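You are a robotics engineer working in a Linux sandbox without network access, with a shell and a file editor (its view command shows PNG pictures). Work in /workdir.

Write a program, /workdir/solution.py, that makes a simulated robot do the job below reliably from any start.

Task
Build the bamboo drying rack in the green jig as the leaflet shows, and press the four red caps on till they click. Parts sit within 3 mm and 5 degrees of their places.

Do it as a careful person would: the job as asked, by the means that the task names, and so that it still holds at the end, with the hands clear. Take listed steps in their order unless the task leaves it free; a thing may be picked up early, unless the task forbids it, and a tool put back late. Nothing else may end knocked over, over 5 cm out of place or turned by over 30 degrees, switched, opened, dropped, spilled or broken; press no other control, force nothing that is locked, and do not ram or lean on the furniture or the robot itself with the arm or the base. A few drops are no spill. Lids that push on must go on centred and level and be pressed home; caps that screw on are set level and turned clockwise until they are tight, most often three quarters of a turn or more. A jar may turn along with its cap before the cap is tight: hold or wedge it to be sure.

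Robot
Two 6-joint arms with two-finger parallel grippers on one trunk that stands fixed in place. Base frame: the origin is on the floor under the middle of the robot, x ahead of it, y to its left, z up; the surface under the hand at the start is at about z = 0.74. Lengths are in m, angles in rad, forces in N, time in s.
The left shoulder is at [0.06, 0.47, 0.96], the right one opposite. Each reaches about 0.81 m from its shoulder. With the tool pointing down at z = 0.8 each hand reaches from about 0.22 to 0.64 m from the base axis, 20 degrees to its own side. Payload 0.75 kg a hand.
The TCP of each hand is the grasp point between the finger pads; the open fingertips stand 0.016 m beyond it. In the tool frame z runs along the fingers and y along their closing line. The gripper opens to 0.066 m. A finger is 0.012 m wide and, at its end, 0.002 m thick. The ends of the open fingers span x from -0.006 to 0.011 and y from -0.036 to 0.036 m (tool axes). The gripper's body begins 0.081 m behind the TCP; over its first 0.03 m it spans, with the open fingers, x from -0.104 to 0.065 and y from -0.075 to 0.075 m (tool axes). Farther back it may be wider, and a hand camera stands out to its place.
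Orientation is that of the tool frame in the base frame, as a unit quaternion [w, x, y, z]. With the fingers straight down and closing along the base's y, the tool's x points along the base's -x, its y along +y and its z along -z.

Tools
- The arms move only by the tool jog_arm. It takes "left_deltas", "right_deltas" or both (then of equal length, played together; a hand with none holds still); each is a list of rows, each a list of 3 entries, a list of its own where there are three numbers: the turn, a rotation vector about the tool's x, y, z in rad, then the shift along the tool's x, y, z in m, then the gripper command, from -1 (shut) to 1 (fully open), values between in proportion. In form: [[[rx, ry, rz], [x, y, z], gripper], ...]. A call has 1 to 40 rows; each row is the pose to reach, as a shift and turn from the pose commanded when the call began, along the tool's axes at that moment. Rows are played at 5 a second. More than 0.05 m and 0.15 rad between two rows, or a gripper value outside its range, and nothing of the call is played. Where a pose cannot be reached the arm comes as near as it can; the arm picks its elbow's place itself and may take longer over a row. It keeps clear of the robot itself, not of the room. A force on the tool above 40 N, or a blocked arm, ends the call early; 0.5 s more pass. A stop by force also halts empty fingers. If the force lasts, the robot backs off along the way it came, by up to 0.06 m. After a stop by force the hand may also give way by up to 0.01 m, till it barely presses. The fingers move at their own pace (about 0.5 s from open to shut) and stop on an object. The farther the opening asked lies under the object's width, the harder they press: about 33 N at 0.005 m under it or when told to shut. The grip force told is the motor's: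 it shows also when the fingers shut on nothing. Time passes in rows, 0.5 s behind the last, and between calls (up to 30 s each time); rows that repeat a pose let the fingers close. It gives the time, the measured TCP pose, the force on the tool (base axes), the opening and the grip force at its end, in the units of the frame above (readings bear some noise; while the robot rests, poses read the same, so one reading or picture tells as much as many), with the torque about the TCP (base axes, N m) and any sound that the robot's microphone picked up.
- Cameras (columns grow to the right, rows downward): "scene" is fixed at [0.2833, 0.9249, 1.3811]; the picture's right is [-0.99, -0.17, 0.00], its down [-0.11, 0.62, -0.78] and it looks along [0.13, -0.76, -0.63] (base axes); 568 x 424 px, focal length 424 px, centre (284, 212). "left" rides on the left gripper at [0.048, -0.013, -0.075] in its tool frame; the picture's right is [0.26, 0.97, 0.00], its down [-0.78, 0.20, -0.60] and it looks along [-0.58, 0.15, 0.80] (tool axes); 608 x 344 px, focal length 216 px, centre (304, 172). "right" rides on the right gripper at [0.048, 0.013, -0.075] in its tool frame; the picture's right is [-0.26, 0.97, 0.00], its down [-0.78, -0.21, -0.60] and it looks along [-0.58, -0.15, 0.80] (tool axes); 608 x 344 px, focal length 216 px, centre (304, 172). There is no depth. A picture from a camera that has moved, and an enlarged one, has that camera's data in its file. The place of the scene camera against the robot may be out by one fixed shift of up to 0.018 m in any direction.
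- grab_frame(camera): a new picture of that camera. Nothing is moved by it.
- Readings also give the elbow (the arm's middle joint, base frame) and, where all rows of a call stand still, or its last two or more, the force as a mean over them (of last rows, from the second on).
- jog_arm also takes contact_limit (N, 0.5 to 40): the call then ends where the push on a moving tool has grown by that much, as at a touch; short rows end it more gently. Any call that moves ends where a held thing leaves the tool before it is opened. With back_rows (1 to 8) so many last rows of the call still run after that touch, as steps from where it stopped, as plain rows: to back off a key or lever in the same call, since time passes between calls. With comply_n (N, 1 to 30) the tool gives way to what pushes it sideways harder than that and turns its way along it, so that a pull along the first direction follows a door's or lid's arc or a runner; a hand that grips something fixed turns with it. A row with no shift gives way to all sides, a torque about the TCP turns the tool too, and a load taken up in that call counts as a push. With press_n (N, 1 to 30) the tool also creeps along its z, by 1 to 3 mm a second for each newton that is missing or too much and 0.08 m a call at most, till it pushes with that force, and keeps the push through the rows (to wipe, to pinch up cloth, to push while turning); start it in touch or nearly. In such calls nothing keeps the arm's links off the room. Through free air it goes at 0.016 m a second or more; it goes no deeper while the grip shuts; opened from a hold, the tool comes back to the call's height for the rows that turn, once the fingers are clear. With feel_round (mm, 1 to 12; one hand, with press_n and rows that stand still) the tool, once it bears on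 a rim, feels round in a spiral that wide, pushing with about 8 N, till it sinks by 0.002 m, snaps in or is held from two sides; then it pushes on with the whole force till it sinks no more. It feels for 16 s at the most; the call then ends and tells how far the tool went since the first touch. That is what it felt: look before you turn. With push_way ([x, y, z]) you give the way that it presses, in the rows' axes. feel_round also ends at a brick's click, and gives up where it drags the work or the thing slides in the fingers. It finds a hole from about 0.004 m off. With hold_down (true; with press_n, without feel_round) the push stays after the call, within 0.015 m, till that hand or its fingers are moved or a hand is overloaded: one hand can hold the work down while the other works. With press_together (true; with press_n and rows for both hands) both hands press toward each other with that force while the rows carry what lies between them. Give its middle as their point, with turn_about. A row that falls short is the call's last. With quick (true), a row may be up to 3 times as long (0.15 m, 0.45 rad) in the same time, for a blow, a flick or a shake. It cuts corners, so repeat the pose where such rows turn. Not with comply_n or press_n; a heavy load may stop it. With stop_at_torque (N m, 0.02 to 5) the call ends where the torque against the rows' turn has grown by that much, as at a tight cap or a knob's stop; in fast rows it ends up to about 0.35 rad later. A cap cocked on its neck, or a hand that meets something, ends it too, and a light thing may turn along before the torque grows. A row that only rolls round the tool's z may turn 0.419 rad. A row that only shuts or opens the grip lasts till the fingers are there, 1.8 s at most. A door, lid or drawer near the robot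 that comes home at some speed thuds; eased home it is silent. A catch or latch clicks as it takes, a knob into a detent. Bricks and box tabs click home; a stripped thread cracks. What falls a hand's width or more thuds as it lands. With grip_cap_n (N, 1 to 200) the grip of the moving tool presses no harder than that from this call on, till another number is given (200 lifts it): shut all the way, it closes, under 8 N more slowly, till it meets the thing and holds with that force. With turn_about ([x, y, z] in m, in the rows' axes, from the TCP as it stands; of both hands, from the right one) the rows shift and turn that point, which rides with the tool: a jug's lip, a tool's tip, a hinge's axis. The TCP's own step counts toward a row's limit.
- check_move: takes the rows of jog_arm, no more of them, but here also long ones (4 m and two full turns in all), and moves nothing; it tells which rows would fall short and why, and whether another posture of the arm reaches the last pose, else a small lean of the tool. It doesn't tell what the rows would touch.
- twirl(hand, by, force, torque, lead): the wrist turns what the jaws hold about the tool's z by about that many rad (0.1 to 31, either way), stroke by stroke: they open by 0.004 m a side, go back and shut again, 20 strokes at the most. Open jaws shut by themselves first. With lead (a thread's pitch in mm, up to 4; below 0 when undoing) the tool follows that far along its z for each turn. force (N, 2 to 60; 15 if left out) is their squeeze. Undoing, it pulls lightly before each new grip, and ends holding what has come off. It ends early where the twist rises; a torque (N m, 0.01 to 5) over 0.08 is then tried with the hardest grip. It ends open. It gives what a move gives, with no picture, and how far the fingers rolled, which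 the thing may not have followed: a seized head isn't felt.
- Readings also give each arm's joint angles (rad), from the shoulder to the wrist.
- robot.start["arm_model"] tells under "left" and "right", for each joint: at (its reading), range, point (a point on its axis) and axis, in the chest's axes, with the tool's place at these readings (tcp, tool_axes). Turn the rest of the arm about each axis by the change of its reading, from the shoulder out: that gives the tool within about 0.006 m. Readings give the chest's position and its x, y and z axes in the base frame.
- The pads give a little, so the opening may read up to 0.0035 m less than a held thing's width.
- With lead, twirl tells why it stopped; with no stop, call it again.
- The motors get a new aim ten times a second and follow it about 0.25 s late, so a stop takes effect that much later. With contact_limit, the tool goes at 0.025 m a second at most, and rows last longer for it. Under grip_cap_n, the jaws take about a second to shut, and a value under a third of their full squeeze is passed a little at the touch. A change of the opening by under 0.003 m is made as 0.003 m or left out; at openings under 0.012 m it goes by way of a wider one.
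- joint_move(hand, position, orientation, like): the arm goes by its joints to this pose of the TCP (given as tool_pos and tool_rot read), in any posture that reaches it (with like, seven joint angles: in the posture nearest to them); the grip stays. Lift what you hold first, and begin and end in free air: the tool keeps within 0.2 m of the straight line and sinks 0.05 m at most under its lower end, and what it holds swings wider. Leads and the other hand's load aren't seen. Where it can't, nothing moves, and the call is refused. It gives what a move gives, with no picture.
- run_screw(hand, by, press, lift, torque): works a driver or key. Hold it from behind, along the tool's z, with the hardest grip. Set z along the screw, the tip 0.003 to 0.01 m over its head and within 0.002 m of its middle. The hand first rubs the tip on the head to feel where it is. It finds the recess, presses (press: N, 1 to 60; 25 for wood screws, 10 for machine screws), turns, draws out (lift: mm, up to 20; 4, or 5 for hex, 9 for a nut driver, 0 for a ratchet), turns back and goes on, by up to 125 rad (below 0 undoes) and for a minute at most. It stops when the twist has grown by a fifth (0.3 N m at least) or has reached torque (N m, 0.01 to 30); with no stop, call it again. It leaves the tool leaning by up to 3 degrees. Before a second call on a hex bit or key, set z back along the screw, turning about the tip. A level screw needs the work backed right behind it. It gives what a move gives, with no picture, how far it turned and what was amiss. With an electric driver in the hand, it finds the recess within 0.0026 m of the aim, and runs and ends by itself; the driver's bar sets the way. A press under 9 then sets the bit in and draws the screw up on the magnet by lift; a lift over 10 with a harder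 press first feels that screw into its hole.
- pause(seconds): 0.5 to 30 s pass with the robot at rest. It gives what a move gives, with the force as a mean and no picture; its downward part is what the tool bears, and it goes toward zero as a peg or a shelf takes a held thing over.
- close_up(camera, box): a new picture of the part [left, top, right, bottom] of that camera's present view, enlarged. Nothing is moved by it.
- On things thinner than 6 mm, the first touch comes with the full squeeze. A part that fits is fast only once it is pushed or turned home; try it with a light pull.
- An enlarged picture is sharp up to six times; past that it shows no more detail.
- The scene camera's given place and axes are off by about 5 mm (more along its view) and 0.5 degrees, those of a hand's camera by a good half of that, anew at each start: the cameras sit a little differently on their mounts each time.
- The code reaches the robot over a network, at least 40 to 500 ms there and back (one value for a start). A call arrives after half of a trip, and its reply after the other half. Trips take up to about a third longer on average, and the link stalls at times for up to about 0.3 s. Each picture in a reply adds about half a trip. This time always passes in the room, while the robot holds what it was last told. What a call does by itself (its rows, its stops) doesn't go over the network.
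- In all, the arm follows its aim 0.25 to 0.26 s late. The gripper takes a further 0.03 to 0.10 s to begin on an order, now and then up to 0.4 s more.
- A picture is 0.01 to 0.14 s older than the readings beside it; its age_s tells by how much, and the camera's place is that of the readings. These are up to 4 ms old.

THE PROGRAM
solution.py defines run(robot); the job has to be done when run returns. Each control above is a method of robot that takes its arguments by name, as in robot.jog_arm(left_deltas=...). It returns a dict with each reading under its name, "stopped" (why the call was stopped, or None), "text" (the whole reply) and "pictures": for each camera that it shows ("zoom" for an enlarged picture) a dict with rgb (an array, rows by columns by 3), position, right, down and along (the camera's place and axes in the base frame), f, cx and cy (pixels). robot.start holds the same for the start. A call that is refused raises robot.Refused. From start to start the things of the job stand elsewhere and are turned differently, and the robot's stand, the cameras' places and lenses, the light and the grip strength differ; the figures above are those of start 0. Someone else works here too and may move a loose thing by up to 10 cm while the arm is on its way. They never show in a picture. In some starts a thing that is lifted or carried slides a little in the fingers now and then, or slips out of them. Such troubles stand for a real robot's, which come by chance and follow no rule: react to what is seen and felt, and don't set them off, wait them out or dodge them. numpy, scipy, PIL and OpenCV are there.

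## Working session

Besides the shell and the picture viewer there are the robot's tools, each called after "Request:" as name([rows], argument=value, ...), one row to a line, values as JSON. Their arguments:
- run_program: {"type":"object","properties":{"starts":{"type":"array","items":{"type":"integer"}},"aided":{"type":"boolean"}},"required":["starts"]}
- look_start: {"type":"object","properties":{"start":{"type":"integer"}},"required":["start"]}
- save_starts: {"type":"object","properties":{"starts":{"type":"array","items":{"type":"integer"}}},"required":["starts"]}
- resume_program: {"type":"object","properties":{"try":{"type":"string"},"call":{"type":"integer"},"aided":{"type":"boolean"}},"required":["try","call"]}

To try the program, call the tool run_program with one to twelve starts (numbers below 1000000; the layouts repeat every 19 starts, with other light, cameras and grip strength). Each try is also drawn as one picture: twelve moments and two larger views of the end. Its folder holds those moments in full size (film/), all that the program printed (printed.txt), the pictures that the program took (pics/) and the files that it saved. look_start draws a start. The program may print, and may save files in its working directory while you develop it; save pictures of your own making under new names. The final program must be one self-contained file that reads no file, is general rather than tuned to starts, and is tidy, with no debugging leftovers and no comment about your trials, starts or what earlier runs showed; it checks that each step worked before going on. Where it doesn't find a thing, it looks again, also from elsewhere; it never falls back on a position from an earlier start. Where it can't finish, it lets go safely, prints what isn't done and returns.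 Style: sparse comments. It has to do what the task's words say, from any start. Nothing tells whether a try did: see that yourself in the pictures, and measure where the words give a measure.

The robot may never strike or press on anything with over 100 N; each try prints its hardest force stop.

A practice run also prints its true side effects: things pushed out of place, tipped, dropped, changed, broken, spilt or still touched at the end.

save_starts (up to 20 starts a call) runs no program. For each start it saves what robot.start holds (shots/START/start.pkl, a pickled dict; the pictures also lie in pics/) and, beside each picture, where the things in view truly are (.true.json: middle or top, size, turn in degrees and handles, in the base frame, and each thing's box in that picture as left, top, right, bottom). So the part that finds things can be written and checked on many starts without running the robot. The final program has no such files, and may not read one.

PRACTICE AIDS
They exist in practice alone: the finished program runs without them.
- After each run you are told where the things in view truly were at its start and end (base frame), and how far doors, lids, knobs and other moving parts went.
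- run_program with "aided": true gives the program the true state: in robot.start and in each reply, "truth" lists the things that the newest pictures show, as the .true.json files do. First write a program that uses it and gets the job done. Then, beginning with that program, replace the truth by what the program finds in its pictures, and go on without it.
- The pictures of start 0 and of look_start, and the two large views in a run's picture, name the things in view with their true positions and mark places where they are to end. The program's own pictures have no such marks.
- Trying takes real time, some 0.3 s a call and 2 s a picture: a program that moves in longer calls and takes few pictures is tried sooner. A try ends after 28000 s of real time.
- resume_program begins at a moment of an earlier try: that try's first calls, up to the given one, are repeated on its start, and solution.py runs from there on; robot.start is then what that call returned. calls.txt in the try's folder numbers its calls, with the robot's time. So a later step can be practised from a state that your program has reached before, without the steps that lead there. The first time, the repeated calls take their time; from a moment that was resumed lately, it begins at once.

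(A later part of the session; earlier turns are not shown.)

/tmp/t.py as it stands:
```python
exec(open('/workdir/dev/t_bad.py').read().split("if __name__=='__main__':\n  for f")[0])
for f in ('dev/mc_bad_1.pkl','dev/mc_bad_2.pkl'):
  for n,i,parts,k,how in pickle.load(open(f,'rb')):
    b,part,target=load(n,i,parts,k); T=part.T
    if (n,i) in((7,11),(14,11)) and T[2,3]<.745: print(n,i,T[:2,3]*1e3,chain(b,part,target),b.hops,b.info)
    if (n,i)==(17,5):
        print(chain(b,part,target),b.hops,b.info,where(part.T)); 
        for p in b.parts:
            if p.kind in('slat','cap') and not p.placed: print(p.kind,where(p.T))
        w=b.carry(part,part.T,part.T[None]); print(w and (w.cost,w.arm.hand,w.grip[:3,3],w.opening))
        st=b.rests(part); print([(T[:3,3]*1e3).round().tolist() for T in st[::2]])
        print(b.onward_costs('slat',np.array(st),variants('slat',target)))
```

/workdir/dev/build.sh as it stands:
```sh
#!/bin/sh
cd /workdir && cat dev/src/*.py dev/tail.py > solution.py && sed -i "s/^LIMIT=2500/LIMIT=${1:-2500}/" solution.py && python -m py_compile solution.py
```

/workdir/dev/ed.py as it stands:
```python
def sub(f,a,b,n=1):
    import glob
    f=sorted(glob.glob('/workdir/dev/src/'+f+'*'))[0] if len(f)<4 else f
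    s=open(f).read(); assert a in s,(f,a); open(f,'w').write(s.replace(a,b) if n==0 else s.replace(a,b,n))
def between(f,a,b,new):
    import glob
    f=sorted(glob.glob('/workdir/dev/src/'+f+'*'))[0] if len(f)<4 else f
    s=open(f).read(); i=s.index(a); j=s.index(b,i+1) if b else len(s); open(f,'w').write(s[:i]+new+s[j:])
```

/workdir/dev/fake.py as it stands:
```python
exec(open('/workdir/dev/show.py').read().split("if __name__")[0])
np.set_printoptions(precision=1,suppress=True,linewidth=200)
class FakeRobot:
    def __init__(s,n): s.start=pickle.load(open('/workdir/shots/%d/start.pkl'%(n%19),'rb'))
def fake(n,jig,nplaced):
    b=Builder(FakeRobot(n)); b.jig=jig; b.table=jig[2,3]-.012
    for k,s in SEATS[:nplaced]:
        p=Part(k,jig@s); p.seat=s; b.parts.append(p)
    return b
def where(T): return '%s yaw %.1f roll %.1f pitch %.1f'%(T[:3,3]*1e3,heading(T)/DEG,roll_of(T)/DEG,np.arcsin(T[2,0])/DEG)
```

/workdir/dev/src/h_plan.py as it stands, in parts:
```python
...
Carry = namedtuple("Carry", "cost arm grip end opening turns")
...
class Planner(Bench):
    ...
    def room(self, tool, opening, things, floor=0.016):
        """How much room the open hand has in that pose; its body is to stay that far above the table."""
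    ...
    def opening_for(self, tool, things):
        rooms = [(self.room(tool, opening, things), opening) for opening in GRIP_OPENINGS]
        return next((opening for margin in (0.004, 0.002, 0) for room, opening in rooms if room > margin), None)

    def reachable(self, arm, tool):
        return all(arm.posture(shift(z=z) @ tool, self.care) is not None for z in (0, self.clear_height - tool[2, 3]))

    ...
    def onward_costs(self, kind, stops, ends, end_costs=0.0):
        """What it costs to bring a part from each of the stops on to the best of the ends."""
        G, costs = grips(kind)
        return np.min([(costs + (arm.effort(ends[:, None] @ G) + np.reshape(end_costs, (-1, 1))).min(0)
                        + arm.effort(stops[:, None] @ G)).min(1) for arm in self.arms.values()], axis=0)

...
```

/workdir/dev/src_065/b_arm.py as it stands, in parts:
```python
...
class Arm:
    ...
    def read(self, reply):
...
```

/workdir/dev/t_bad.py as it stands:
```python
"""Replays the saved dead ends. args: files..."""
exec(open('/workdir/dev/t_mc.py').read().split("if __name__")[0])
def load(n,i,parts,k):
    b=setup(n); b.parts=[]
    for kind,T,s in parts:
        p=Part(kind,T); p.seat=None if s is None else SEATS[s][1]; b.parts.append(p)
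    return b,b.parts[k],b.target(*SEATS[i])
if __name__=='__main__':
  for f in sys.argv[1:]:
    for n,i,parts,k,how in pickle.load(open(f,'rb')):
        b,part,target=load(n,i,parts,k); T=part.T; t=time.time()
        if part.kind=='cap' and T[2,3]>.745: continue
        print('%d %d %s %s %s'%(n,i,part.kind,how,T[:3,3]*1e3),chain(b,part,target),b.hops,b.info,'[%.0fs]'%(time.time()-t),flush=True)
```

```bash
cd /workdir; python - <<'E'
exec(open('dev/ed.py').read())
between('h_','        for _ in range(150):\n            a, e, g','    def onward_costs(','''        openings, refused = {}, 0
        while refused < 150 and np.isfinite(table.min()):
            a, e, g = np.unravel_index(table.argmin(), table.shape)
            if g not in openings:
                openings[g] = self.opening_for(start @ G[g], things)
            if openings[g] is None or not self.reachable(arms[a], start @ G[g]):
                table[a, :, g] = np.inf
            elif (self.room(ends[e] @ H[g], 0.03, things) < -0.001
                  or not all(self.reachable(arms[a], ends[e] @ roll @ H[g]) for roll in rolls)):
                table[a, e, g], refused = np.inf, refused + 1
            else:
                return Carry(table[a, e, g], arms[a], G[g], ends[e], openings[g], turns)
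        return None

''')
E
sh dev/build.sh; time python /tmp/t.py | head -6;  time python dev/t_plan.py 0 10 2 15 18
```

```text
7 11 [729.8 -77.1] False [] []
7 11 [579.8  24.5] True ['l'] ['c4 d[-20. 140.] l30 z23']
14 11 [633.6   7.7] False [] []
14 11 [542.6   2.9] False [] []
False ['shr'] ['c9 d[50. -4.] l10 z31'] [484.  -39.4 751. ] yaw -4.7 roll 0.0 pitch -5.7
slat [484.  -39.4 751. ] yaw -4.7 roll 0.0 pitch -5.7
10 fo:r40l sl:l25 sl:rl25 sl:rl30 sl:rl30 sl:r40 ca:r30l ca:r30 [3s]
2 fo:r45dl sl:r25l sl:r25l sl:r25l ca:l25 ca:l35 ca:r40 ca:r25 [1s]
15 fo:l35dl ca:l25 ca:l50 ca:r45 [1s]
18 fetch(0.65,0.09)l40 >(0.600,0.123) fo:r35dl fo:l30dl sl:l25 sl:rl30 sl:rl30 sl:rl30 sl:rl30 ca:l25 ca:r40l ca:r40 [4s]
real	1m8.810s
user	0m59.551s
sys	0m7.571s

real	0m10.734s
user	0m9.696s
sys	0m0.744s
```

```bash
cd /workdir && ls && ls dev && cat dev/tail.py && cat dev/build.sh
```

```text
__pycache__
dev
pics
runs
shots
solution.py
start0
F.npz
X.npz
bright.pkl
build.sh
cal.pkl
cal.py
cal2.pkl
cal2.py
cal3.py
caperr.py
cmp.py
collect.py
dims.py
e2.py
e3.py
e4.py
e5.py
e6.py
ed.py
ev.sh
exp_fr.py
exp_ins.py
exp_tip.py
fake.py
final.py
final_064.py
fing.py
fr.py
fr2.py
fr3.py
fr4.py
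gm.py
gm2.py
j.py
k0.py
lab.pkl
label.py
lg.sh
lib.py
mc_bad_1.pkl
mc_bad_2.pkl
meas.py
mont.py
plot.py
scat.py
show.py
slx.py
src
src_017
src_025
src_027
src_033
src_035
src_042
src_045
src_052
src_057
src_062
src_065
t_bad.py
t_bare.py
t_bright.py
t_bright2.py
t_cal.py
t_capscore.py
t_cast.py
t_cock.py
t_cover.py
t_det.py
t_far.py
t_far2.py
t_far3.py
t_gain.py
t_mc.py
t_one.py
t_pair.py
t_phantom.py
t_pitch.py
t_plan.py
t_rail.py
t_slack.py
t_slid.py
t_tint.py
t_tint2.py
t_tint3.py
t_tip.py
t_tip2.py
t_tip3.py
t_wash.py
t_wash2.py
t_yoff.py
tail.py
test_far.py
tint.pkl
tn.py
tr.py
v0.py
wash.pkl
z.py


import pickle, time, traceback, sys
np.set_printoptions(precision=1,suppress=True,linewidth=200)
DBG=dict(t=0,n=0,views=[],fits=[],stop=None)
JIG.name='jig'
for _k,_s in SHAPES.items(): _s.name=_k
def log(*a):
    DBG.setdefault('f',open('log.txt','a')).write('%6.1f #%d '%(DBG['t'],DBG['n'])+' '.join(str(x) for x in a)+'\n'); DBG['f'].flush()
def six(T):
    v=untwist(T); return '%s mm %s deg'%(v[:3]*1e3,v[3:]/DEG)
def where(T): return '%s yaw %.1f roll %.1f pitch %.1f'%(T[:3,3]*1e3,heading(T)/DEG,roll_of(T)/DEG,np.arcsin(T[2,0])/DEG)
KIND={'dowelled foot':'foot','notched rail':'rail','green cover strip':'cover','bamboo slat':'slat','dowel cap':'cap'}
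def compare(what,part,T):
    if not DBG.get('truth'): return
    c=apply(T,[0,0,{'foot':.027}.get(part.kind,part.shape.height/2)])
    DBG.setdefault('cmp',[]).append((DBG['n'],what,part.kind,c,heading(T),[(t['centre'],t['yaw']) for t in DBG['truth'] if KIND.get(t['name'])==part.kind]))
def trace(kind,*a):
    if kind=='view':
        a[0].n=DBG['n']; DBG['views'].append(a[0])
    elif kind=='fit':
        f=a[0]; f.id=len(DBG['fits'])
        DBG['fits'].append(dict(T=f.T,share=f.share,pieces=[(s.name,o) for s,o in a[1]],views=[(v.n,v.T,v.f,v.centre) for v in a[2]],matches=[m[1].astype(np.float32) for m in a[3]],errors=a[4]))
    elif kind=='jog':
        r=a[1]; DBG['t']=r['t']
        extra=[l for l in r['text'].splitlines() if not l.startswith(('left_','right_','chest','t:'))]
        if r['stopped'] or any('sound' in l or 'click' in l or 'thud' in l or 'hear' in l for l in extra): log('TEXT',r['stopped'],extra)
    elif kind in('played','short'):
        arm,r,path=a; DBG.setdefault('joints',[]).append((DBG['n'],arm.hand,arm.solve(arm.command,arm.q)[0],arm.q,arm.trail.copy(),arm.load(arm.q),arm.gap,sys._getframe(2).f_code.co_name+'/'+sys._getframe(3).f_code.co_name+'/'+sys._getframe(4).f_code.co_name,arm.tool)); d=untwist(inv(arm.command)@arm.fk(arm.q))
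        if kind=='short' or (norm(d[:3])>0.03 and len(path)>3) or norm(d[3:])>0.08:
            log('OFF',arm.hand,six(inv(arm.command)@arm.fk(arm.q)),'q',arm.q.round(2).tolist(),'rows',len(path),[l for l in r['text'].splitlines() if not l.startswith(('left_','right_','chest','t:'))])
            DBG.setdefault('paths',{})[DBG['n']]=path
    elif kind=='adjust':
        e,r=a
        if len(e.sightings)>19: log('adjust',len(e.sightings),'cost %.0f'%r.cost,where(e.jig),*[(x.cal[:6]/DEG) for x in e.arms.values()])
    elif kind=='tips': log('tips',a[0]*1e3,len(a[1].fun),'%.2f'%np.median(abs(a[1].fun)))
    elif kind=='confirm': log('confirm',a[0],'fit',a[1].id,where(a[1].T),'share %.2f shown %.2f colour %.2f'%(a[1].share,a[2],a[3]))
    elif kind=='spot': log('spot %.2f'%a[0],where(a[1]))
    elif kind=='slid':
        b=max([f for f in a[1] if f.support>a[0].support],key=lambda f:f.share,default=None)
        if b: log('slid %.2f/%d > %.2f/%d @%.0f fit %d'%(a[0].share,a[0].support,b.share,b.support,(inv(a[0].T)@b.T)[0,3]*1e3,b.id))
    elif kind=='hollow': log('  hollow %.0f %.0f'%a)
    elif kind=='survey': log('SURVEY',{k:len(a[0].loose(k)) for k in SHAPES})
    elif kind=='lower': log('  lower',a[1]*1e3,(a[2]/DEG).round(2).tolist(),'lag %.1f free %.1f'%(a[0].lag*1e3,a[3]),'F',a[0].force)
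    elif kind=='wiggle': log('  wiggle',a[2]*1e3,six(inv(a[1])@a[0].tool),'lag %.1f'%(a[0].lag*1e3))
    elif kind=='slide': log('  slide',(a[0].tool[:3,3]-a[1][:3,3])*1e3,rotvec(a[0].tool[:3,:3]@a[1][:3,:3].T)/DEG,'lag %.1f'%(a[0].lag*1e3),'F',a[0].force)
    elif kind=='seated': log('seated',a[1].kind,where(inv(a[2])@a[1].T),'lag %.1f'%(a[0].lag*1e3))
    elif kind=='peck': log('PECK',a[0],a[1],'left %.1f'%(a[2]*1e3))
    elif kind=='press': log('  press',(a[0].tool[:3,3]-a[1][:3,3])*1e3,'lag %.1f'%(a[0].lag*1e3),'F',a[0].force,'gap %.1f'%(a[0].gap*1e3),a[0].heard)
    elif kind=='pregrasp': log('pregrasp fit',a[1].id,six(inv(a[0].T)@a[1].T),'share %.2f shown %.2f colour %.2f'%(a[1].share,a[2],a[3]))
    elif kind=='picked': log('picked',a[1].kind,'gap %.1f'%(a[0].gap*1e3))
    elif kind=='in_hand': log(a[0],'fit',a[1].id,six(inv(a[2])@a[1].T),'share %.2f n %d'%(a[1].share,a[1].support))
    elif kind=='anchor':
        log('anchor',six(inv(a[1])@a[0]@a[1])); compare('sight',a[2],inv(a[0]@a[1])@a[3])
    elif kind=='verify':
        log('VERIFY',a[1].kind,a[1].placed,where(inv(a[0].jig@a[2])@a[1].T)); compare('verify',a[1],inv(a[0].jig)@a[1].T)
    elif kind=='way':
        w=a[1]
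        if w: log('WAY',a[2],a[0].kind,where(a[0].T),w.arm.hand,'cost %.1f'%w.cost,'lean %.0f'%(np.arccos(-w.grip[2,2])/DEG),'at',w.grip[:3,3]*1e3,'open',w.opening,'->',where(w.end))
_print=print
def print(*a):
    log('PRINT',*a); _print('%.0f'%DBG['t'],*a)
class Counting:
    def __init__(s,r):
        s.r=r; s.start=r.start; s.Refused=r.Refused
        if not all(h in r.start.get('pictures',{}) for h in HANDS):
            Eyes.spot_jig=lambda self,view:(0.9,self.jig if self.jig is not None else shift(0.46,0.165,0.752))
            init=Fit.__init__
            def with_feet(self,shape,guess,views,spread,*a,**k):
                if spread is FREE_SPREAD: k['riders']=[(SHAPES[n],guess@S) for n,S in SEATS[:2]]
                init(self,shape,guess,views,spread,*a,**k)
            Fit.__init__=with_feet
            s.start=dict(r.start); s.start.update({k:v for k,v in r.pause(seconds=0.5).items() if k.startswith(HANDS)}); s.start['pictures']={}
            for h in HANDS:
                p=dict(next(iter(r.grab_frame(camera=h)['pictures'].values()))); m=s.start['arm_model'][h]
                chest=pose(np.array(s.start['chest axes']).T,s.start['chest position'])
                T=chest@pose(np.array(m['tool_axes']).T,m['tcp'])@inv(pose(quat_matrix(s.start[h+'_tool_rot']),s.start[h+'_tool_pos']))@camera_pose(p)
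                p.update(position=T[:3,3],right=T[:3,0],down=T[:3,1],along=T[:3,2]); s.start['pictures'][h]=p
    def __getattr__(s,k):
        def f(**kw):
            DBG['n']+=1
            if DBG['n']>LIMIT: raise SystemExit
            r=getattr(s.r,k)(**kw)
            if r.get('truth'):
                DBG['truth']=r['truth']; DBG.setdefault('truths',{})[DBG['n']]=[(t['name'],t['centre'],t.get('yaw'),t.get('tilt')) for t in r['truth']]
            return r
        return f
LIMIT=2500
_run=run
def run(robot):
    t0=time.process_time()
    try: _run(Counting(robot))
    except SystemExit: _print('call limit')
    except Exception: _print(traceback.format_exc()[-900:])
    _print('cpu %.0f'%(time.process_time()-t0))
    pickle.dump(dict(joints=DBG.get('joints'),cmp=DBG.get('cmp'),truths=DBG.get('truths'),paths=DBG.get('paths'),fits=DBG['fits'],views={v.n:dict(f=v.f,centre=v.centre,T=v.T,gap=getattr(v,'gap',0),hand=v.arm.hand if v.arm else None,tint=v.arm.tint if v.arm else None,lens=v.arm.lens() if v.arm else None) for v in DBG['views']}),open('dbg.pkl','wb'))
#!/bin/sh
cd /workdir && cat dev/src/*.py dev/tail.py > solution.py && sed -i "s/^LIMIT=2500/LIMIT=${1:-2500}/" solution.py && python -m py_compile solution.py
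```

```bash
cd /workdir && cat dev/src/i_build.py
```

```text
# ---------------------------------------------------------------- handling

# How far above its seat a part first meets what guides it in, and how far from its middle those guides are.
ENTRY = {"foot": 0.006, "rail": 0.036, "slat": 0.008, "cover": 0.02, "cap": 0.012}
GUIDE_X = {"rail": HOLE_X, "slat": DOWEL_X, "cover": HOLE_X, "cap": 0.0}
# A part that stops higher than this above its seat has not entered.
STUCK = {"rail": 0.008, "slat": 0.004, "cover": 0.0045, "cap": 0.008}
RUN_UP = 0.018
PINCH = TIP - [0, 0, 0.005]
PUSH = (0, 0.25, 0.5, 0.75, 1, 1, 1, 1, 1, 0.67, 0.33, 0, 0)
SWINGS = np.array([1, 1, -1, -1, 1, 1, -1, -1, 0]) * 1.2 * DEG
# A foot goes in with one corner first: that corner's x, y and z in mm, roll and pitch in degrees, push and weight in N.
SLIDE = [(-2.5, -2.5, 1.5, 12, 2.3, 0, 0), (1.5, 1.5, 0, 12, 2.3, 0, 1.5), (1.5, 1.5, 0, 12, 1, 3.5, 2.5),
         (1, 1.5, 0, 0, 0, 2.5, 5), (0, 0, 0, 0, 0, 0, 4)]
# How a part may lie off between the pads: held firmly, pivoted, slid, and held by a dowel or by its corners.
FIRM = np.array([1.2 * MM, 0.5 * MM, 1 * MM, 1.2 * DEG, 0.7 * DEG, 0.4 * DEG])
PIVOTED = np.array([1.2 * MM, 0.5 * MM, 1.2 * MM, 1.2 * DEG, 6 * DEG, 0.4 * DEG])
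SLID = np.array([10 * MM, 0.6 * MM, 4 * MM, 2 * DEG, 4 * DEG, 0.5 * DEG])
ASKEW = np.array([5 * MM, 5 * MM, 4 * MM, 12 * DEG, 6 * DEG, 4 * DEG])
CAP_HELD = [np.array([2.5 * MM, 0.4 * MM, 2.5 * MM, DEG, pitch * DEG, 0.4 * DEG]) for pitch in (0.7, 15)]
COCKED = np.cos(8 * DEG)
SEARCH = np.array([(0, 0), (1, 1), (-1, -1), (0, 0), (1, -1), (-1, 1)]) * MM


def clicked(arm):
    return max(arm.heard.rfind("snap"), arm.heard.rfind("click")) > arm.heard.rfind("pop")


def pinched(part, held, gap):
    """The pose in the hand, centred between the pads and squared up to them."""
    x, _, z = apply(inv(held), PINCH)
    if part.kind == "cap" or part.kind == "foot" and gap < 0.015:
        pinch, closing = [round(x / DOWEL_X) * DOWEL_X, 0, z], held[1, :3] * [1, 1, 0]
    else:
        pinch, closing = [x, 0, part.shape.height / 2], held[1, :3] * [0, 1, abs(held[1, 2]) > 0.15]
    R = rot(np.cross(held[:3, :3] @ unit(closing), [0, 1, 0])) @ held[:3, :3]
    return pose(R, apply(held, pinch) * [1, 0, 1] - R @ pinch)


class Builder(Planner):
    """Takes, carries and seats the parts."""

    def __init__(self, robot):
        super().__init__(robot)
        self.held = None
        self.origin = None
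        self.search = cycle(SEARCH)
        self.play = 1.2 * MM

    def target(self, kind, seat):
        """The seat, moved to suit the parts under it as they really lie."""
        T = self.jig @ seat
        if kind == "foot":
            return T
        if kind == "slat":
            guides = [apply(rail.T, [k * NOTCH_PITCH, 0, 0.008]) for rail in self.placed("rail") for k in range(-2, 3)]
        else:
            guides = [apply(foot.T, [x, 0, 0.05]) for foot in self.placed("foot") for x in (-DOWEL_X, DOWEL_X)]
        local = apply(inv(T), guides)
        if kind == "cap":
            return T @ shift(*local[norm(local[:, :2], axis=1).argmin(), :2])
        a, b = sorted(local[np.abs(local[:, 1]) < 0.02, :2].tolist())
        x, y = np.mean([a, b], axis=0)
        return T @ pose(rz(np.arctan2(b[1] - a[1], b[0] - a[0])), (x / 2 if kind == "slat" else x, y, 0))

    def lower(self, arm, goal, entry=0.0, within=None):
        """Steers down to the entry above the goal, and lingers there until it is within so much sideways.

        Ends at a touch; returns the height that is left."""
        free, lingered, asked, last = 0.8 + 1.2 / norm(arm.tool[:2, 3] - arm.shoulder[:2]), 0, 0.0, None
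        for _ in range(60):
            tool = arm.tool
            miss, turn = goal[:3, 3] - tool[:3, 3], rotvec(goal[:3, :3] @ tool[:3, :3].T)
            left = -miss[2]
            trace("lower", arm, miss, turn, free)
            if asked and last[0] - left > 0.7 * asked:
                free = max(free, min(arm.force[2], free + 0.7))
                arm.note_trail(last[1])
            elif arm.force[2] > free + (6 if last is None else 2.5):
                break
            aligned = within is None or lingered > 6 or norm(miss[:2]) + 0.07 * abs(turn[2]) < within
            if left < entry + 0.5 * MM or within and aligned and left < entry + 3 * MM:
                break
            asked, last = min(np.clip((left - entry) / 3, 1.5 * MM, 6 * MM), left + 0.3 * MM), (left, arm.q)
            if not aligned and left < entry + 4 * MM:
                asked, lingered = 0, lingered + 1
            asked += np.clip(-arm.lag, 0, 4 * MM)
            arm.nudge(np.r_[0.6 * miss[:2], -asked], 0.6 * turn * (norm(turn) > 0.23 * DEG))
        return left

    def sink(self, arm, goal):
        """Goes straight down until it bears on something; returns the height that is left above the goal."""
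        firm, last = 4 + 1.2 / norm(arm.tool[:2, 3] - arm.shoulder[:2]), np.inf
        for _ in range(20):
            left = arm.tool[2, 3] - goal[2, 3]
            trace("lower", arm, goal[:3, 3] - arm.tool[:3, 3], np.zeros(3), firm)
            if left < 0 or arm.force[2] > firm + 6 * (last - left > 1.5 * MM):
                break
            arm.nudge([0, 0, -np.clip(left / 2, 3 * MM, 6 * MM)])
            last = left
        return left

    def slide(self, arm, goal):
        """Steers sideways to the goal."""
        way = unit((goal - arm.tool)[:3, 3] * [1, 1, 0])
        arm.take_up(way)
        for _ in range(12):
            miss = (goal - arm.tool)[:3, 3] * [1, 1, 0]
            trace("lower", arm, goal[:3, 3] - arm.tool[:3, 3], np.zeros(3), 1)
            if miss @ way < 0.3 * MM:
                break
            arm.nudge(0.5 * miss + 0.2 * MM * way)

    def draw_out(self, arm, goal):
        """Steers straight up to the goal, turning evenly on the way."""
        if norm((goal - arm.tool)[:2, 3]) > 1.5 * MM:
            self.slide(arm, goal)
        arm.take_up((0, 0, 1))
        for _ in range(30):
            miss = goal[:3, 3] - arm.tool[:3, 3]
            trace("lower", arm, miss, np.zeros(3), 0)
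            if miss[2] < 0:
                break
            turn = rotvec(goal[:3, :3] @ arm.tool[:3, :3].T)
            arm.nudge(np.r_[0.6 * miss[:2], 3 * MM], turn * min(0.5, 4 * MM / miss[2]))

    def stir(self, arm, part, rim, held):
        """Bears lightly on the rim and circles wider and wider. Tells whether both ends dropped in, and the hold."""
        arm.nudge([0, 0, (rim - arm.tool @ held)[2, 3] - MM], rows=2)
        start, push = arm.command, arm.yielding(np.array([0, 0, -2.5]))
        out = unit((start[:3, 3] - arm.shoulder) * [1, 1, 0])
        axes = np.array([5 * MM * out, np.cross([0, 0, 9 * MM], out)])
        level = (rim @ inv(held))[2, 3]
        for lap in range(7):
            path = []
            for i, swing in enumerate(SWINGS * (part.kind != "cap")):
                t = lap + (i + 1) / len(SWINGS)
                step = min(t / 5, 1) * np.array([np.cos(np.pi * t), np.sin(np.pi * t)]) @ axes
                path.append(moved(start, min(t, 1) * push + np.r_[step[:2], -0.5 * MM * t, 0, 0, swing]))
            arm.play(path)
            trace("peck", part.kind, "stirred", arm.tool[2, 3] - level)
            if arm.tool[2, 3] < level - 3.5 * MM:
                held = self.in_hand(arm, part, arm.picture())
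                T = inv(rim) @ arm.tool @ held
                tilt = GUIDE_X[part.kind] * abs(T[2, 0])
                trace("peck", part.kind, "high end", T[2, 3] + tilt)
                if part.kind == "cap" and T[2, 2] < COCKED or tilt > 6 * MM and T[2, 3] + tilt > -2 * MM:
                    break
                if T[2, 3] + tilt < -2 * MM:
                    return True, held
        return False, held

    def check_hold(self, arm):
        if arm.gap < 0.003:
            raise Trouble(f"the {arm.hand} hand is empty")

    def check_place(self, arm, part):
        """Makes sure, from close by, that the part still lies where it was measured, and refines that."""
        view, shape, round_part = arm.picture(), part.shape, part.kind == "cap"
        others = nearby(self.things(part), part.T)
        spread = as_it_lies(np.array([0.0025 if round_part else 0.001, 0.0025, 0.001, 0.02, 0.005, 0.01]), part.T)
        fit = Fit(shape, part.T, [view], spread, others, (5, 3, 1.5))
        colours = resemblance([view], crest(shape, fit.T), shape.material, (shape, fit.T), [])[1]
        colour, bare = colours[shape.material], colours[TABLE]
        if part.kind == "foot":
            colour, bare = max(colour, resemblance([view], shape.pegs, DOWEL, (shape, fit.T), [])[1][DOWEL], 0.3), 0
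        off = (apply(fit.T, shape.core) - apply(part.T, shape.core)) * [1, 1, 0]
        gone = fit.share + colour < 0.75 or bare > 0.12 and fit.share < 0.88
        trace("pregrasp", part, fit, bare, colour)
        if not round_part:
            off -= np.outer(off @ part.T[:3, 0], part.T[:3, 0])
            slid = slid_along(view, shape, fit, others)
            if slid is not fit:
                gone, part.T = True, slid.T
        if gone or norm(off, axis=1).max() > 0.006:
            raise Trouble(f"a {part.kind} has been moved")
        part.T = shift(*off.mean(0)) @ part.T

    def rise(self, arm):
        arm.take_up((0, 0, 1))
        arm.move(shift(z=0.03) @ arm.tool, arm.raised(arm.tool, self.clear_height), pace=0.02)

    def bring(self, arm, goal):
        """Carries what the hand holds to the goal, well above the dowels; a foot held by its dowel hangs low."""
        self.travel(arm, goal, self.clear_height + (0.055 if 0.003 < arm.gap < 0.015 else 0.015))

    def grasp(self, part, way):
        arm = way.arm
        self.take_over(arm)
        self.failed.append(as_gripped(part) @ way.grip)
        for arm.opening in (way.opening, 2 * part.shape.bounds[1, 1] + 0.007):
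            self.travel(arm, shift(z=0.03 + part.shape.height / 2) @ as_gripped(part) @ way.grip, self.clear_height)
            self.check_place(arm, part)
            if self.lower(arm, as_gripped(part) @ way.grip) < 0.004:
                break
        else:
            raise Trouble(f"the fingers did not get round a {part.kind}")
        self.check_place(arm, part)
        arm.set_fingers(0)
        self.check_hold(arm)
        self.held, self.origin = pinched(part, inv(arm.tool) @ part.T, arm.gap), None
        trace("picked", arm, part, self.held)
        self.failed[-1] = way.end @ way.grip

    def pick(self, part, way):
        self.grasp(part, way)
        self.origin = way.arm.tool
        self.rise(way.arm)

    def in_hand(self, arm, part, view):
        """Measures how the part lies between the fingers."""
        self.check_hold(arm)
        tool = view.tool()
        turn = pose(rz(np.arctan2(-self.held[1, 0], self.held[1, 1]) * (part.kind == "cap")))
        guess, others = tool @ self.held @ turn, nearby(self.things(part), tool)
        askew = part.kind != "cap" and (arm.gap < 0.015 or abs(self.held[1, 2]) > 0.15)
        pivot = apply(inv(guess) @ tool, PINCH)
        fit = firm = Fit(part.shape, guess, [view], FIRM, others, (4, 2, 1), pivot=pivot)
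        trace("in_hand", "in_hand", fit, guess)
        wide, tilts = (12, 8, 4, 2, 1), (-4 * DEG, 4 * DEG) if part.kind in ("rail", "cover") else ()
        tries = [(ASKEW if askew else PIVOTED, wide, guess, 0.05)]
        tries += [(PIVOTED, (4, 2, 1), guess @ pose(ry(tilt), pivot) @ shift(*-pivot), 0.05) for tilt in tilts]
        tries += [(SLID, wide, guess @ shift(x), 0.2) for x in (0, -0.008, 0.008)]
        for spread, reaches, start, gain in tries:
            if fit.share + gain > 0.98:
                break
            loose = Fit(part.shape, guess, [view], spread, others, reaches, start, pivot=pivot)
            trace("in_hand", "   try %.0f" % (spread[0] * 1e3), loose, guess)
            if loose.share > fit.share + gain and loose.support > fit.support + 4:
                fit = loose
                trace("in_hand", "LOOSE %.0f" % (spread[0] * 1e3), fit, guess)
        if fit.share < 0.35:
            raise Trouble(f"a {part.kind} has shifted in the hand")
        T = fit.T
        if part.kind == "cap":
            T = self.cap_in_hand(arm, shift(*apply(T, pivot) - apply(guess, pivot)) @ guess, pivot)
        held = inv(tool) @ T @ inv(turn)
        if fit is not firm or part.kind == "cap":
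            self.held = pinched(part, held, arm.gap)
        return held

    def cap_in_hand(self, arm, guess, pivot):
        """Only an enlarged picture tells how near the camera a cap is, and whether it has turned between the pads."""
        cap = SHAPES["cap"]
        view = self.frame(arm, apply(guess, np.vstack([circle(0, 0.0095, z)[0] for z in (0, cap.height)])), 10)
        straight, turned = (Fit(cap, guess, [view], spread, reaches=(4, 2, 1), pivot=pivot) for spread in CAP_HELD)
        trace("in_hand", "   cap", straight, guess)
        trace("in_hand", "   cap turned", turned, guess)
        fit = turned if (inv(guess) @ turned.T)[2, 2] < COCKED and turned.share > straight.share - 0.05 else straight
        return fit.T if fit.share > 0.6 else guess

    def let_go(self, arm, opening):
        self.failed.pop()
        arm.set_fingers(opening)
        self.rise(arm)

    def lay_down(self, part, way):
        arm = way.arm
        self.bring(arm, shift(z=0.07) @ way.end @ way.grip)
        held = self.in_hand(arm, part, arm.picture())
        flat = rolled(held, part.shape, -roll_of(way.end @ way.grip @ held)) if part.kind in THIN else held
        goal = way.end @ inv(flat)
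        arm.move(shift(z=0.03) @ goal, pace=0.02)
        self.lower(arm, goal, 0.003)
        self.sink(arm, shift(z=-0.014) @ goal)
        part.T = arm.tool @ flat
        part.T[2, 3] = part.T[2, 3] if part.kind in THIN else way.end[2, 3]
        arm.take_up()
        self.let_go(arm, way.opening)

    def topple(self, part, way):
        """Sets a part that has tipped over on an edge, past its balance, and draws the fingers away."""
        arm, goal = way.arm, way.end @ toppling(part, way.turns) @ way.grip
        self.bring(arm, shift(z=0.05) @ goal)
        self.check_hold(arm)
        self.lower(arm, goal, 0.003)
        self.sink(arm, shift(z=-0.002) @ goal)
        arm.take_up()
        arm.set_fingers(arm.gap + 0.008)
        arm.move(arm.tool @ shift(z=-0.025), pace=0.005)
        self.let_go(arm, arm.opening)
        part.T = lying(way.end, part.shape, quarters(part.T) - way.turns)

    def sight(self, arm, part):
        """One picture tells how the part lies in the hand and by how much its seat lies off."""
        view = arm.picture()
        held = self.in_hand(arm, part, view)
        off = self.anchor(view, part, held=[(part.shape, view.tool() @ held)])
        trace("anchor", off, self.jig, part, view.tool() @ held)
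        return held, off

    def tipped(self, end, held, signs):
        corner = signs * [SHAPES["foot"].length / 2, HALF_WIDTH, 0]
        return [end @ shift(*corner + signs * at * MM) @ pose(ry(signs[0] * pitch * DEG) @ rx(-signs[1] * roll * DEG))
< truncated lines 297-302 >
...s)[0]))
        arm.move(shift(z=0.006 + RUN_UP) @ self.tipped(end, held, corner)[0], pace=0.015)
        held, off = self.sight(arm, part)
        path = self.tipped(off @ end, held, corner)
        self.lower(arm, path[0])
        self.origin = None
        toward = unit((path[1] - path[0])[:3, 3] * [1, 1, 0])
        for T, (*_, push, weight) in zip(path[1:], SLIDE[1:]):
            arm.glide(arm.motor_pose(T, push * toward - [0, 0, weight])[0], (0.25, 0.5, 0.75, 1, 1))
            trace("slide", arm, T)
        return inv(off) @ arm.tool @ held

    def press(self, arm, goal):
        """Pushes straight down, harder and harder, till the cap clicks.

        Each push begins and ends in one call, since nothing is heard between calls."""
        for push in (9, 13, 17, 22, 27, 32):
            if clicked(arm) or arm.tool[2, 3] < goal[2, 3] - 3 * MM:
                break
            T = shift(z=arm.tool[2, 3] - goal[2, 3]) @ goal
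            rest, pushed = (arm.motor_pose(T, [0, 0, -force])[0] for force in (2, push))
            arm.play([rest @ twist(untwist(inv(rest) @ pushed) * t) for t in PUSH])
            trace("press", arm, goal)

    def insert(self, arm, part, end, held):
        """Lowers the part into its seat; where it stays on the rim, lifts it and tries again."""
        kind, entry, origin = part.kind, ENTRY[part.kind], self.origin
        arm.heard = ""
        for aside in (np.zeros(2), next(self.search), next(self.search)):
            above = shift(z=entry + RUN_UP) @ end @ inv(held)
            arm.move(shift(z=0.02) @ above, above, pace=0.01)
            held, off = self.sight(arm, part)
            seat = off @ end
            aside = aside - 0.4 * MM * unit(arm.tool[:2, 3] - arm.shoulder[:2])
            self.lower(arm, shift(*aside) @ seat @ inv(held), entry + 0.5 * MM, MM)
            self.origin = None
            entered, held = self.stir(arm, part, shift(z=entry) @ seat, held)
            goal = shift(z=2 * MM * (kind == "cover")) @ seat @ inv(held)
            if entered:
                arm.take_up((0, 0, -1))
                left = self.lower(arm, goal, 1 * MM)
                if left > (4 if kind == "cap" else 2) * MM:
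                    left = self.sink(arm, goal)
                trace("peck", kind, "in", left)
                entered = left < STUCK[kind]
                if kind == "cap":
                    arm.take_up()
                    held = self.in_hand(arm, part, arm.picture())
                    T = inv(seat) @ arm.tool @ held
                    entered = entered and T[2, 2] > COCKED and norm(T[:2, 3]) < 5 * MM
            if entered or clicked(arm):
                if kind == "cap":
                    self.press(arm, goal)
                return inv(off) @ arm.tool @ held
            self.draw_out(arm, shift(z=entry + 2 * MM) @ arm.tool if kind == "cap" else shift(z=entry + 6 * MM) @ goal)
            self.origin = origin
        raise Trouble(f"a {kind} did not go in")

    def centre(self, arm, part, end):
        """Slides a slat along its notches to the middle."""
        held = inv(arm.tool) @ part.T
        for left in range(4, -1, -1):
            arm.take_up()
            miss = (end - arm.tool @ held)[:3, 3] @ end[:3, 0]
            trace("lower", arm, miss * end[:3, 0], np.zeros(3), 2)
            if not left or abs(miss) < 0.7 * MM:
                break
            self.slide(arm, shift(*miss * end[:3, 0]) @ arm.tool)
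        return arm.tool @ held

    def fit_in(self, part, way, seat):
        arm = way.arm
        self.bring(arm, shift(z=ENTRY[part.kind] + 0.05) @ way.end @ inv(self.held))
        held = self.in_hand(arm, part, arm.picture())
        part.T = (self.slide_in if part.kind == "foot" else self.insert)(arm, part, way.end, held)
        if part.kind == "slat":
            part.T = self.centre(arm, part, way.end)
        else:
            arm.take_up()
        trace("seated", arm, part, way.end)
        self.let_go(arm, min(way.opening, 0.04))
        if part.kind == "cap" and clicked(arm):
            part.seat = seat

    def press_home(self, arm, part, target):
        """Presses with the shut fingertips on a cap that stands on its dowel; tells whether it is home."""
        tools = target @ shift(z=0.013) @ grips("cap")[0]
        goal = tools[(grips("cap")[1] + arm.effort(tools)).argmin()]
        self.take_over(arm)
        arm.opening, arm.heard = 0, ""
        self.travel(arm, shift(z=0.03) @ goal, self.clear_height)
        self.lower(arm, goal)
        self.press(arm, goal)
        self.rise(arm)
        if not clicked(arm):
            self.measure(part, self.views_of(arm, part))
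        return clicked(arm) or norm((part.T - target)[:3, 3]) < 4 * MM

    def sits(self, part, seat, lengthwise=3.5 * MM):
        T = inv(self.jig @ seat) @ part.T
        x, y, z = np.abs(T[:3, 3])
        half = part.shape.length / 2
        highest = T[2, 3] + half * abs(T[2, 0]) + HALF_WIDTH * abs(T[2, 1])
        return x < lengthwise and max(y + half * abs(T[1, 0]), z, highest) < 3.5 * MM

    def refine(self, part, guess, views):
        """Fits a part that is known to lie flat in its seat."""
        spread = np.array([(3 if part.kind == "slat" else 0.7) * MM, 0.7 * MM, 0.2 * MM, 0.002, 0.001, 0.004])
        others = nearby(self.things(part), guess)
        part.T = Fit(part.shape, guess, views, spread, others, (2, 1), part.T, 0.2 * MM).T

    def judge(self, part, seat, views):
        """Measures a part that lies at the seat; it counts as placed if it sits there."""
        left_at, part.seat = part.T, None
        part.T = target = min(variants(part.kind, self.target(part.kind, seat)), key=lambda T: norm(T - left_at))
        self.measure(part, views, left_at, slack=0.35 * MM)
        if self.sits(part, seat):
            self.refine(part, target, views)
            if part.kind != "slat" or abs((inv(target) @ part.T)[0, 3]) < self.play:
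                part.seat = seat
        trace("verify", self, part, seat)

    def follow_guides(self, views):
        """Feet and rails have some play, so they are measured again."""
        for part in self.placed("foot") + self.placed("rail"):
            self.refine(part, part.T, views)

    def verify(self, arm, part, seat):
        views = self.views_of(arm, part)
        for view in views:
            self.anchor(view, part)
        self.judge(part, seat, views)
        if part.placed and part.kind in ("rail", "slat", "cover"):
            self.follow_guides(views)

    def review(self):
        """Looks the rack over; a slat or a top part that has left its seat counts as loose again."""
        placed = [part for kind in SHAPES for part in self.placed(kind)]
        if not placed:
            return
        arm, views = self.nearest_arm(self.jig[:3, 3]), []
        for side in (-1, 1):
            half = [(x, side * y, 0.03) for x in np.linspace(-0.1, 0.1, 6) for y in np.linspace(0, 0.135, 4)]
            views += self.look_twice(arm, apply(self.jig, half), -side * self.jig[:3, 1], 0.22)
        for view in views:
            self.anchor(view, *placed)
        self.follow_guides(views)
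        kind = placed[-1].kind if self.open_seats() else "slat"
        for part in self.placed(kind) if kind != "cap" else ():
            with suppress(Trouble):
                self.judge(part, part.seat, views)

    def choose(self, kind, target):
        """The part to take next, and the way if it can go straight to the target."""
        def rank(way, part):
            return way.cost if way else 100 + self.tries(part) + norm(part.middle - target[:3, 3])

        for wide in (None, False, True):
            if wide is not None:
                self.survey(wide, [(kind, target)])
            if self.loose(kind):
                parts = [part for part in self.loose(kind) if overlap(target, part.T, kind)] or self.loose(kind)
                return min(((self.direct(part, target), part) for part in parts), key=lambda pair: rank(*pair))
        raise Missing(f"no {kind} was found")

    def step(self, kind, seat):
        """Brings one part a step nearer to the seat."""
        target = self.target(kind, seat)
        way, part = self.choose(kind, target)
        arm = way.arm if way else self.nearest_arm(part.middle)
        if kind != "cap" and norm(part.T[:3, 3] - target[:3, 3]) < 0.005:
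            self.verify(arm, part, seat)
        else:
            self.measure(part, self.views_of(arm, part, heading(part.T @ way.grip) + np.pi if way else None))
        if kind == "cap" and norm(part.T[:2, 3] - target[:2, 3]) < 0.008 and self.press_home(arm, part, target):
            part.T, part.seat = target, seat
        if part.placed:
            return
        way = self.direct(part, target, self.grip_costs(part))
        trace("way", part, way, "direct")
        if way and kind == "slat" and self.sits(part, seat, 0.012):
            self.grasp(part, way)
            part.T = self.centre(way.arm, part, way.end)
            self.let_go(way.arm, min(way.opening, 0.04))
        elif kind == "slat" and self.placed("cover"):
            raise Missing("a slat is out of place under the covers")
        elif way:
            self.dead_ends.clear()
            self.pick(part, way)
            self.fit_in(part, way, seat)
        else:
            self.pass_on(part, target)
        if way and kind != "cap":
            self.verify(way.arm, part, seat)

    def draw(self, part, way):
        self.grasp(part, way)
        if part.kind == "cap":
            way.arm.move(way.end @ way.grip, pace=0.005)
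        part.T = pose(rz(heading(way.end)), np.r_[way.end[:2, 3], part.T[2, 3]])
        self.let_go(way.arm, way.opening)

    def shove(self, part, way):
        """Sets the shut fingertips down behind the part and steers them along the table."""
        arm, start, goal = way.arm, part.T @ way.grip, way.end @ way.grip
        self.take_over(arm)
        self.failed.append(start)
        arm.opening = 0
        self.travel(arm, shift(z=0.04) @ start, self.clear_height)
        if self.lower(arm, start) > 0.004:
            raise Trouble(f"the fingers did not get behind a {part.kind}")
        forward = unit((goal - start)[:3, 3])
        arm.take_up(forward)
        for _ in range(int(norm(goal - start) / 0.006) + 6):
            miss, turn = (goal - arm.tool)[:3, 3], rotvec(goal[:3, :3] @ arm.tool[:3, :3].T)
            trace("lower", arm, miss, turn, 3)
            if miss @ forward < 2 * MM or arm.force @ forward < -14:
                break
            arm.nudge(0.006 * forward + 0.5 * (miss - miss @ forward * forward), 0.5 * turn)
        part.T = shift(*(arm.tool - goal)[:2, 3]) @ way.end
        arm.take_up()
        self.rise(arm)

    def pass_on(self, part, target):
        way = self.tries(part) % 2 == 0 and (self.way_out(part) or self.way_in(part))
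        trace("way", part, way, "aside")
        if way or abs(roll_of(part.T)) < 12 * DEG:
            self.dead_ends.append(part.T)
        if way:
            return self.draw(part, way)
        way = self.detour(part, target, self.grip_costs(part))
        trace("way", part, way, "relay")
        if way:
            self.pick(part, way)
            return (self.topple if quarters(part.T) else self.lay_down)(part, way)
        way = self.way_clear(part)
        trace("way", part, way, "shove")
        if way is None:
            raise Trouble(f"a {part.kind} is out of reach")
        self.shove(part, way)

    def fetch_ahead(self):
        """Brings near those caps that the rack would put out of reach."""
        for part in self.loose("cap") * 3:
            if self.carry(part, part.T, variants("cap", part.T), later=True):
                continue
            try:
                self.measure(part, self.views_of(self.nearest_arm(part.middle), part))
                self.pass_on(part, self.jig @ SEATS[-1][1])
            except Trouble as trouble:
                print(f"Trouble: {trouble}.")
                self.free_hands()

    def free_hands(self):
        """Puts back what is still held, unless it has entered its seat; opens both hands and raises them."""
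        for arm in self.arms.values():
            for attempt in range(4):
                try:
                    if arm.opening == 0 and arm.gap > 0.003 and self.origin is not None and attempt < 2:
                        self.bring(arm, shift(z=0.04) @ self.origin)
                        self.lower(arm, self.origin)
                    if arm.opening == 0:
                        arm.set_fingers(0.04)
                    if arm.tool[2, 3] < self.clear_height - 0.02:
                        arm.nudge([0, 0, self.clear_height - arm.command[2, 3]], rows=8)
                    break
                except Trouble as trouble:
                    print(f"Trouble: {trouble}.")

    def open_seats(self, count=None):
        return [(kind, seat) for kind, seat in SEATS[:count] if not any(part.seat is seat for part in self.parts)]

    def fill(self, count):
        """Fills the first so many seats in their order."""
        tries, lost = Counter(), False
        while self.open_seats(count):
            kind, seat = self.open_seats(count)[0]
            tries[id(seat)] += 1
            if tries[id(seat)] > 12:
                raise Missing(f"a {kind} could not be seated")
            try:
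                if lost:
                    self.free_hands()
                    self.review()
                    self.survey(expected=[(kind, self.jig @ seat)])
                lost = False
                self.step(*self.open_seats(count)[0])
            except Trouble as trouble:
                print(f"Trouble: {trouble}.")
                lost = True

    def persist(self, action):
        for _ in range(3):
            try:
                return action()
            except Trouble as trouble:
                print(f"Trouble: {trouble}.")
                self.free_hands()
        return action()

    def build(self):
        for action in (self.find_jig, self.calibrate, self.survey, self.fetch_ahead):
            self.persist(action)
        for count in (sum(kind in ("foot", "rail", "slat") for kind, _ in SEATS), len(SEATS)):
            for self.play in np.array([1.3, 1.6, 1.9, 2.2]) * MM:
                self.fill(count)
                self.persist(self.review)
                if not self.open_seats(count):
                    break
        self.fill(len(SEATS))


def run(robot):
    builder = Builder(robot)
    try:
        builder.build()
    except (Trouble, Missing, ValueError) as trouble:
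        print(f"Stopped: {trouble}.")
        builder.free_hands()
    for retreat in (builder.park, builder.go_home):
        for arm in builder.arms.values():
            with suppress(Trouble):
                retreat(arm)
    left = [kind for kind, _ in builder.open_seats()]
    print(f"Not in place: {', '.join(left)}." if left else "The rack is built.")
```

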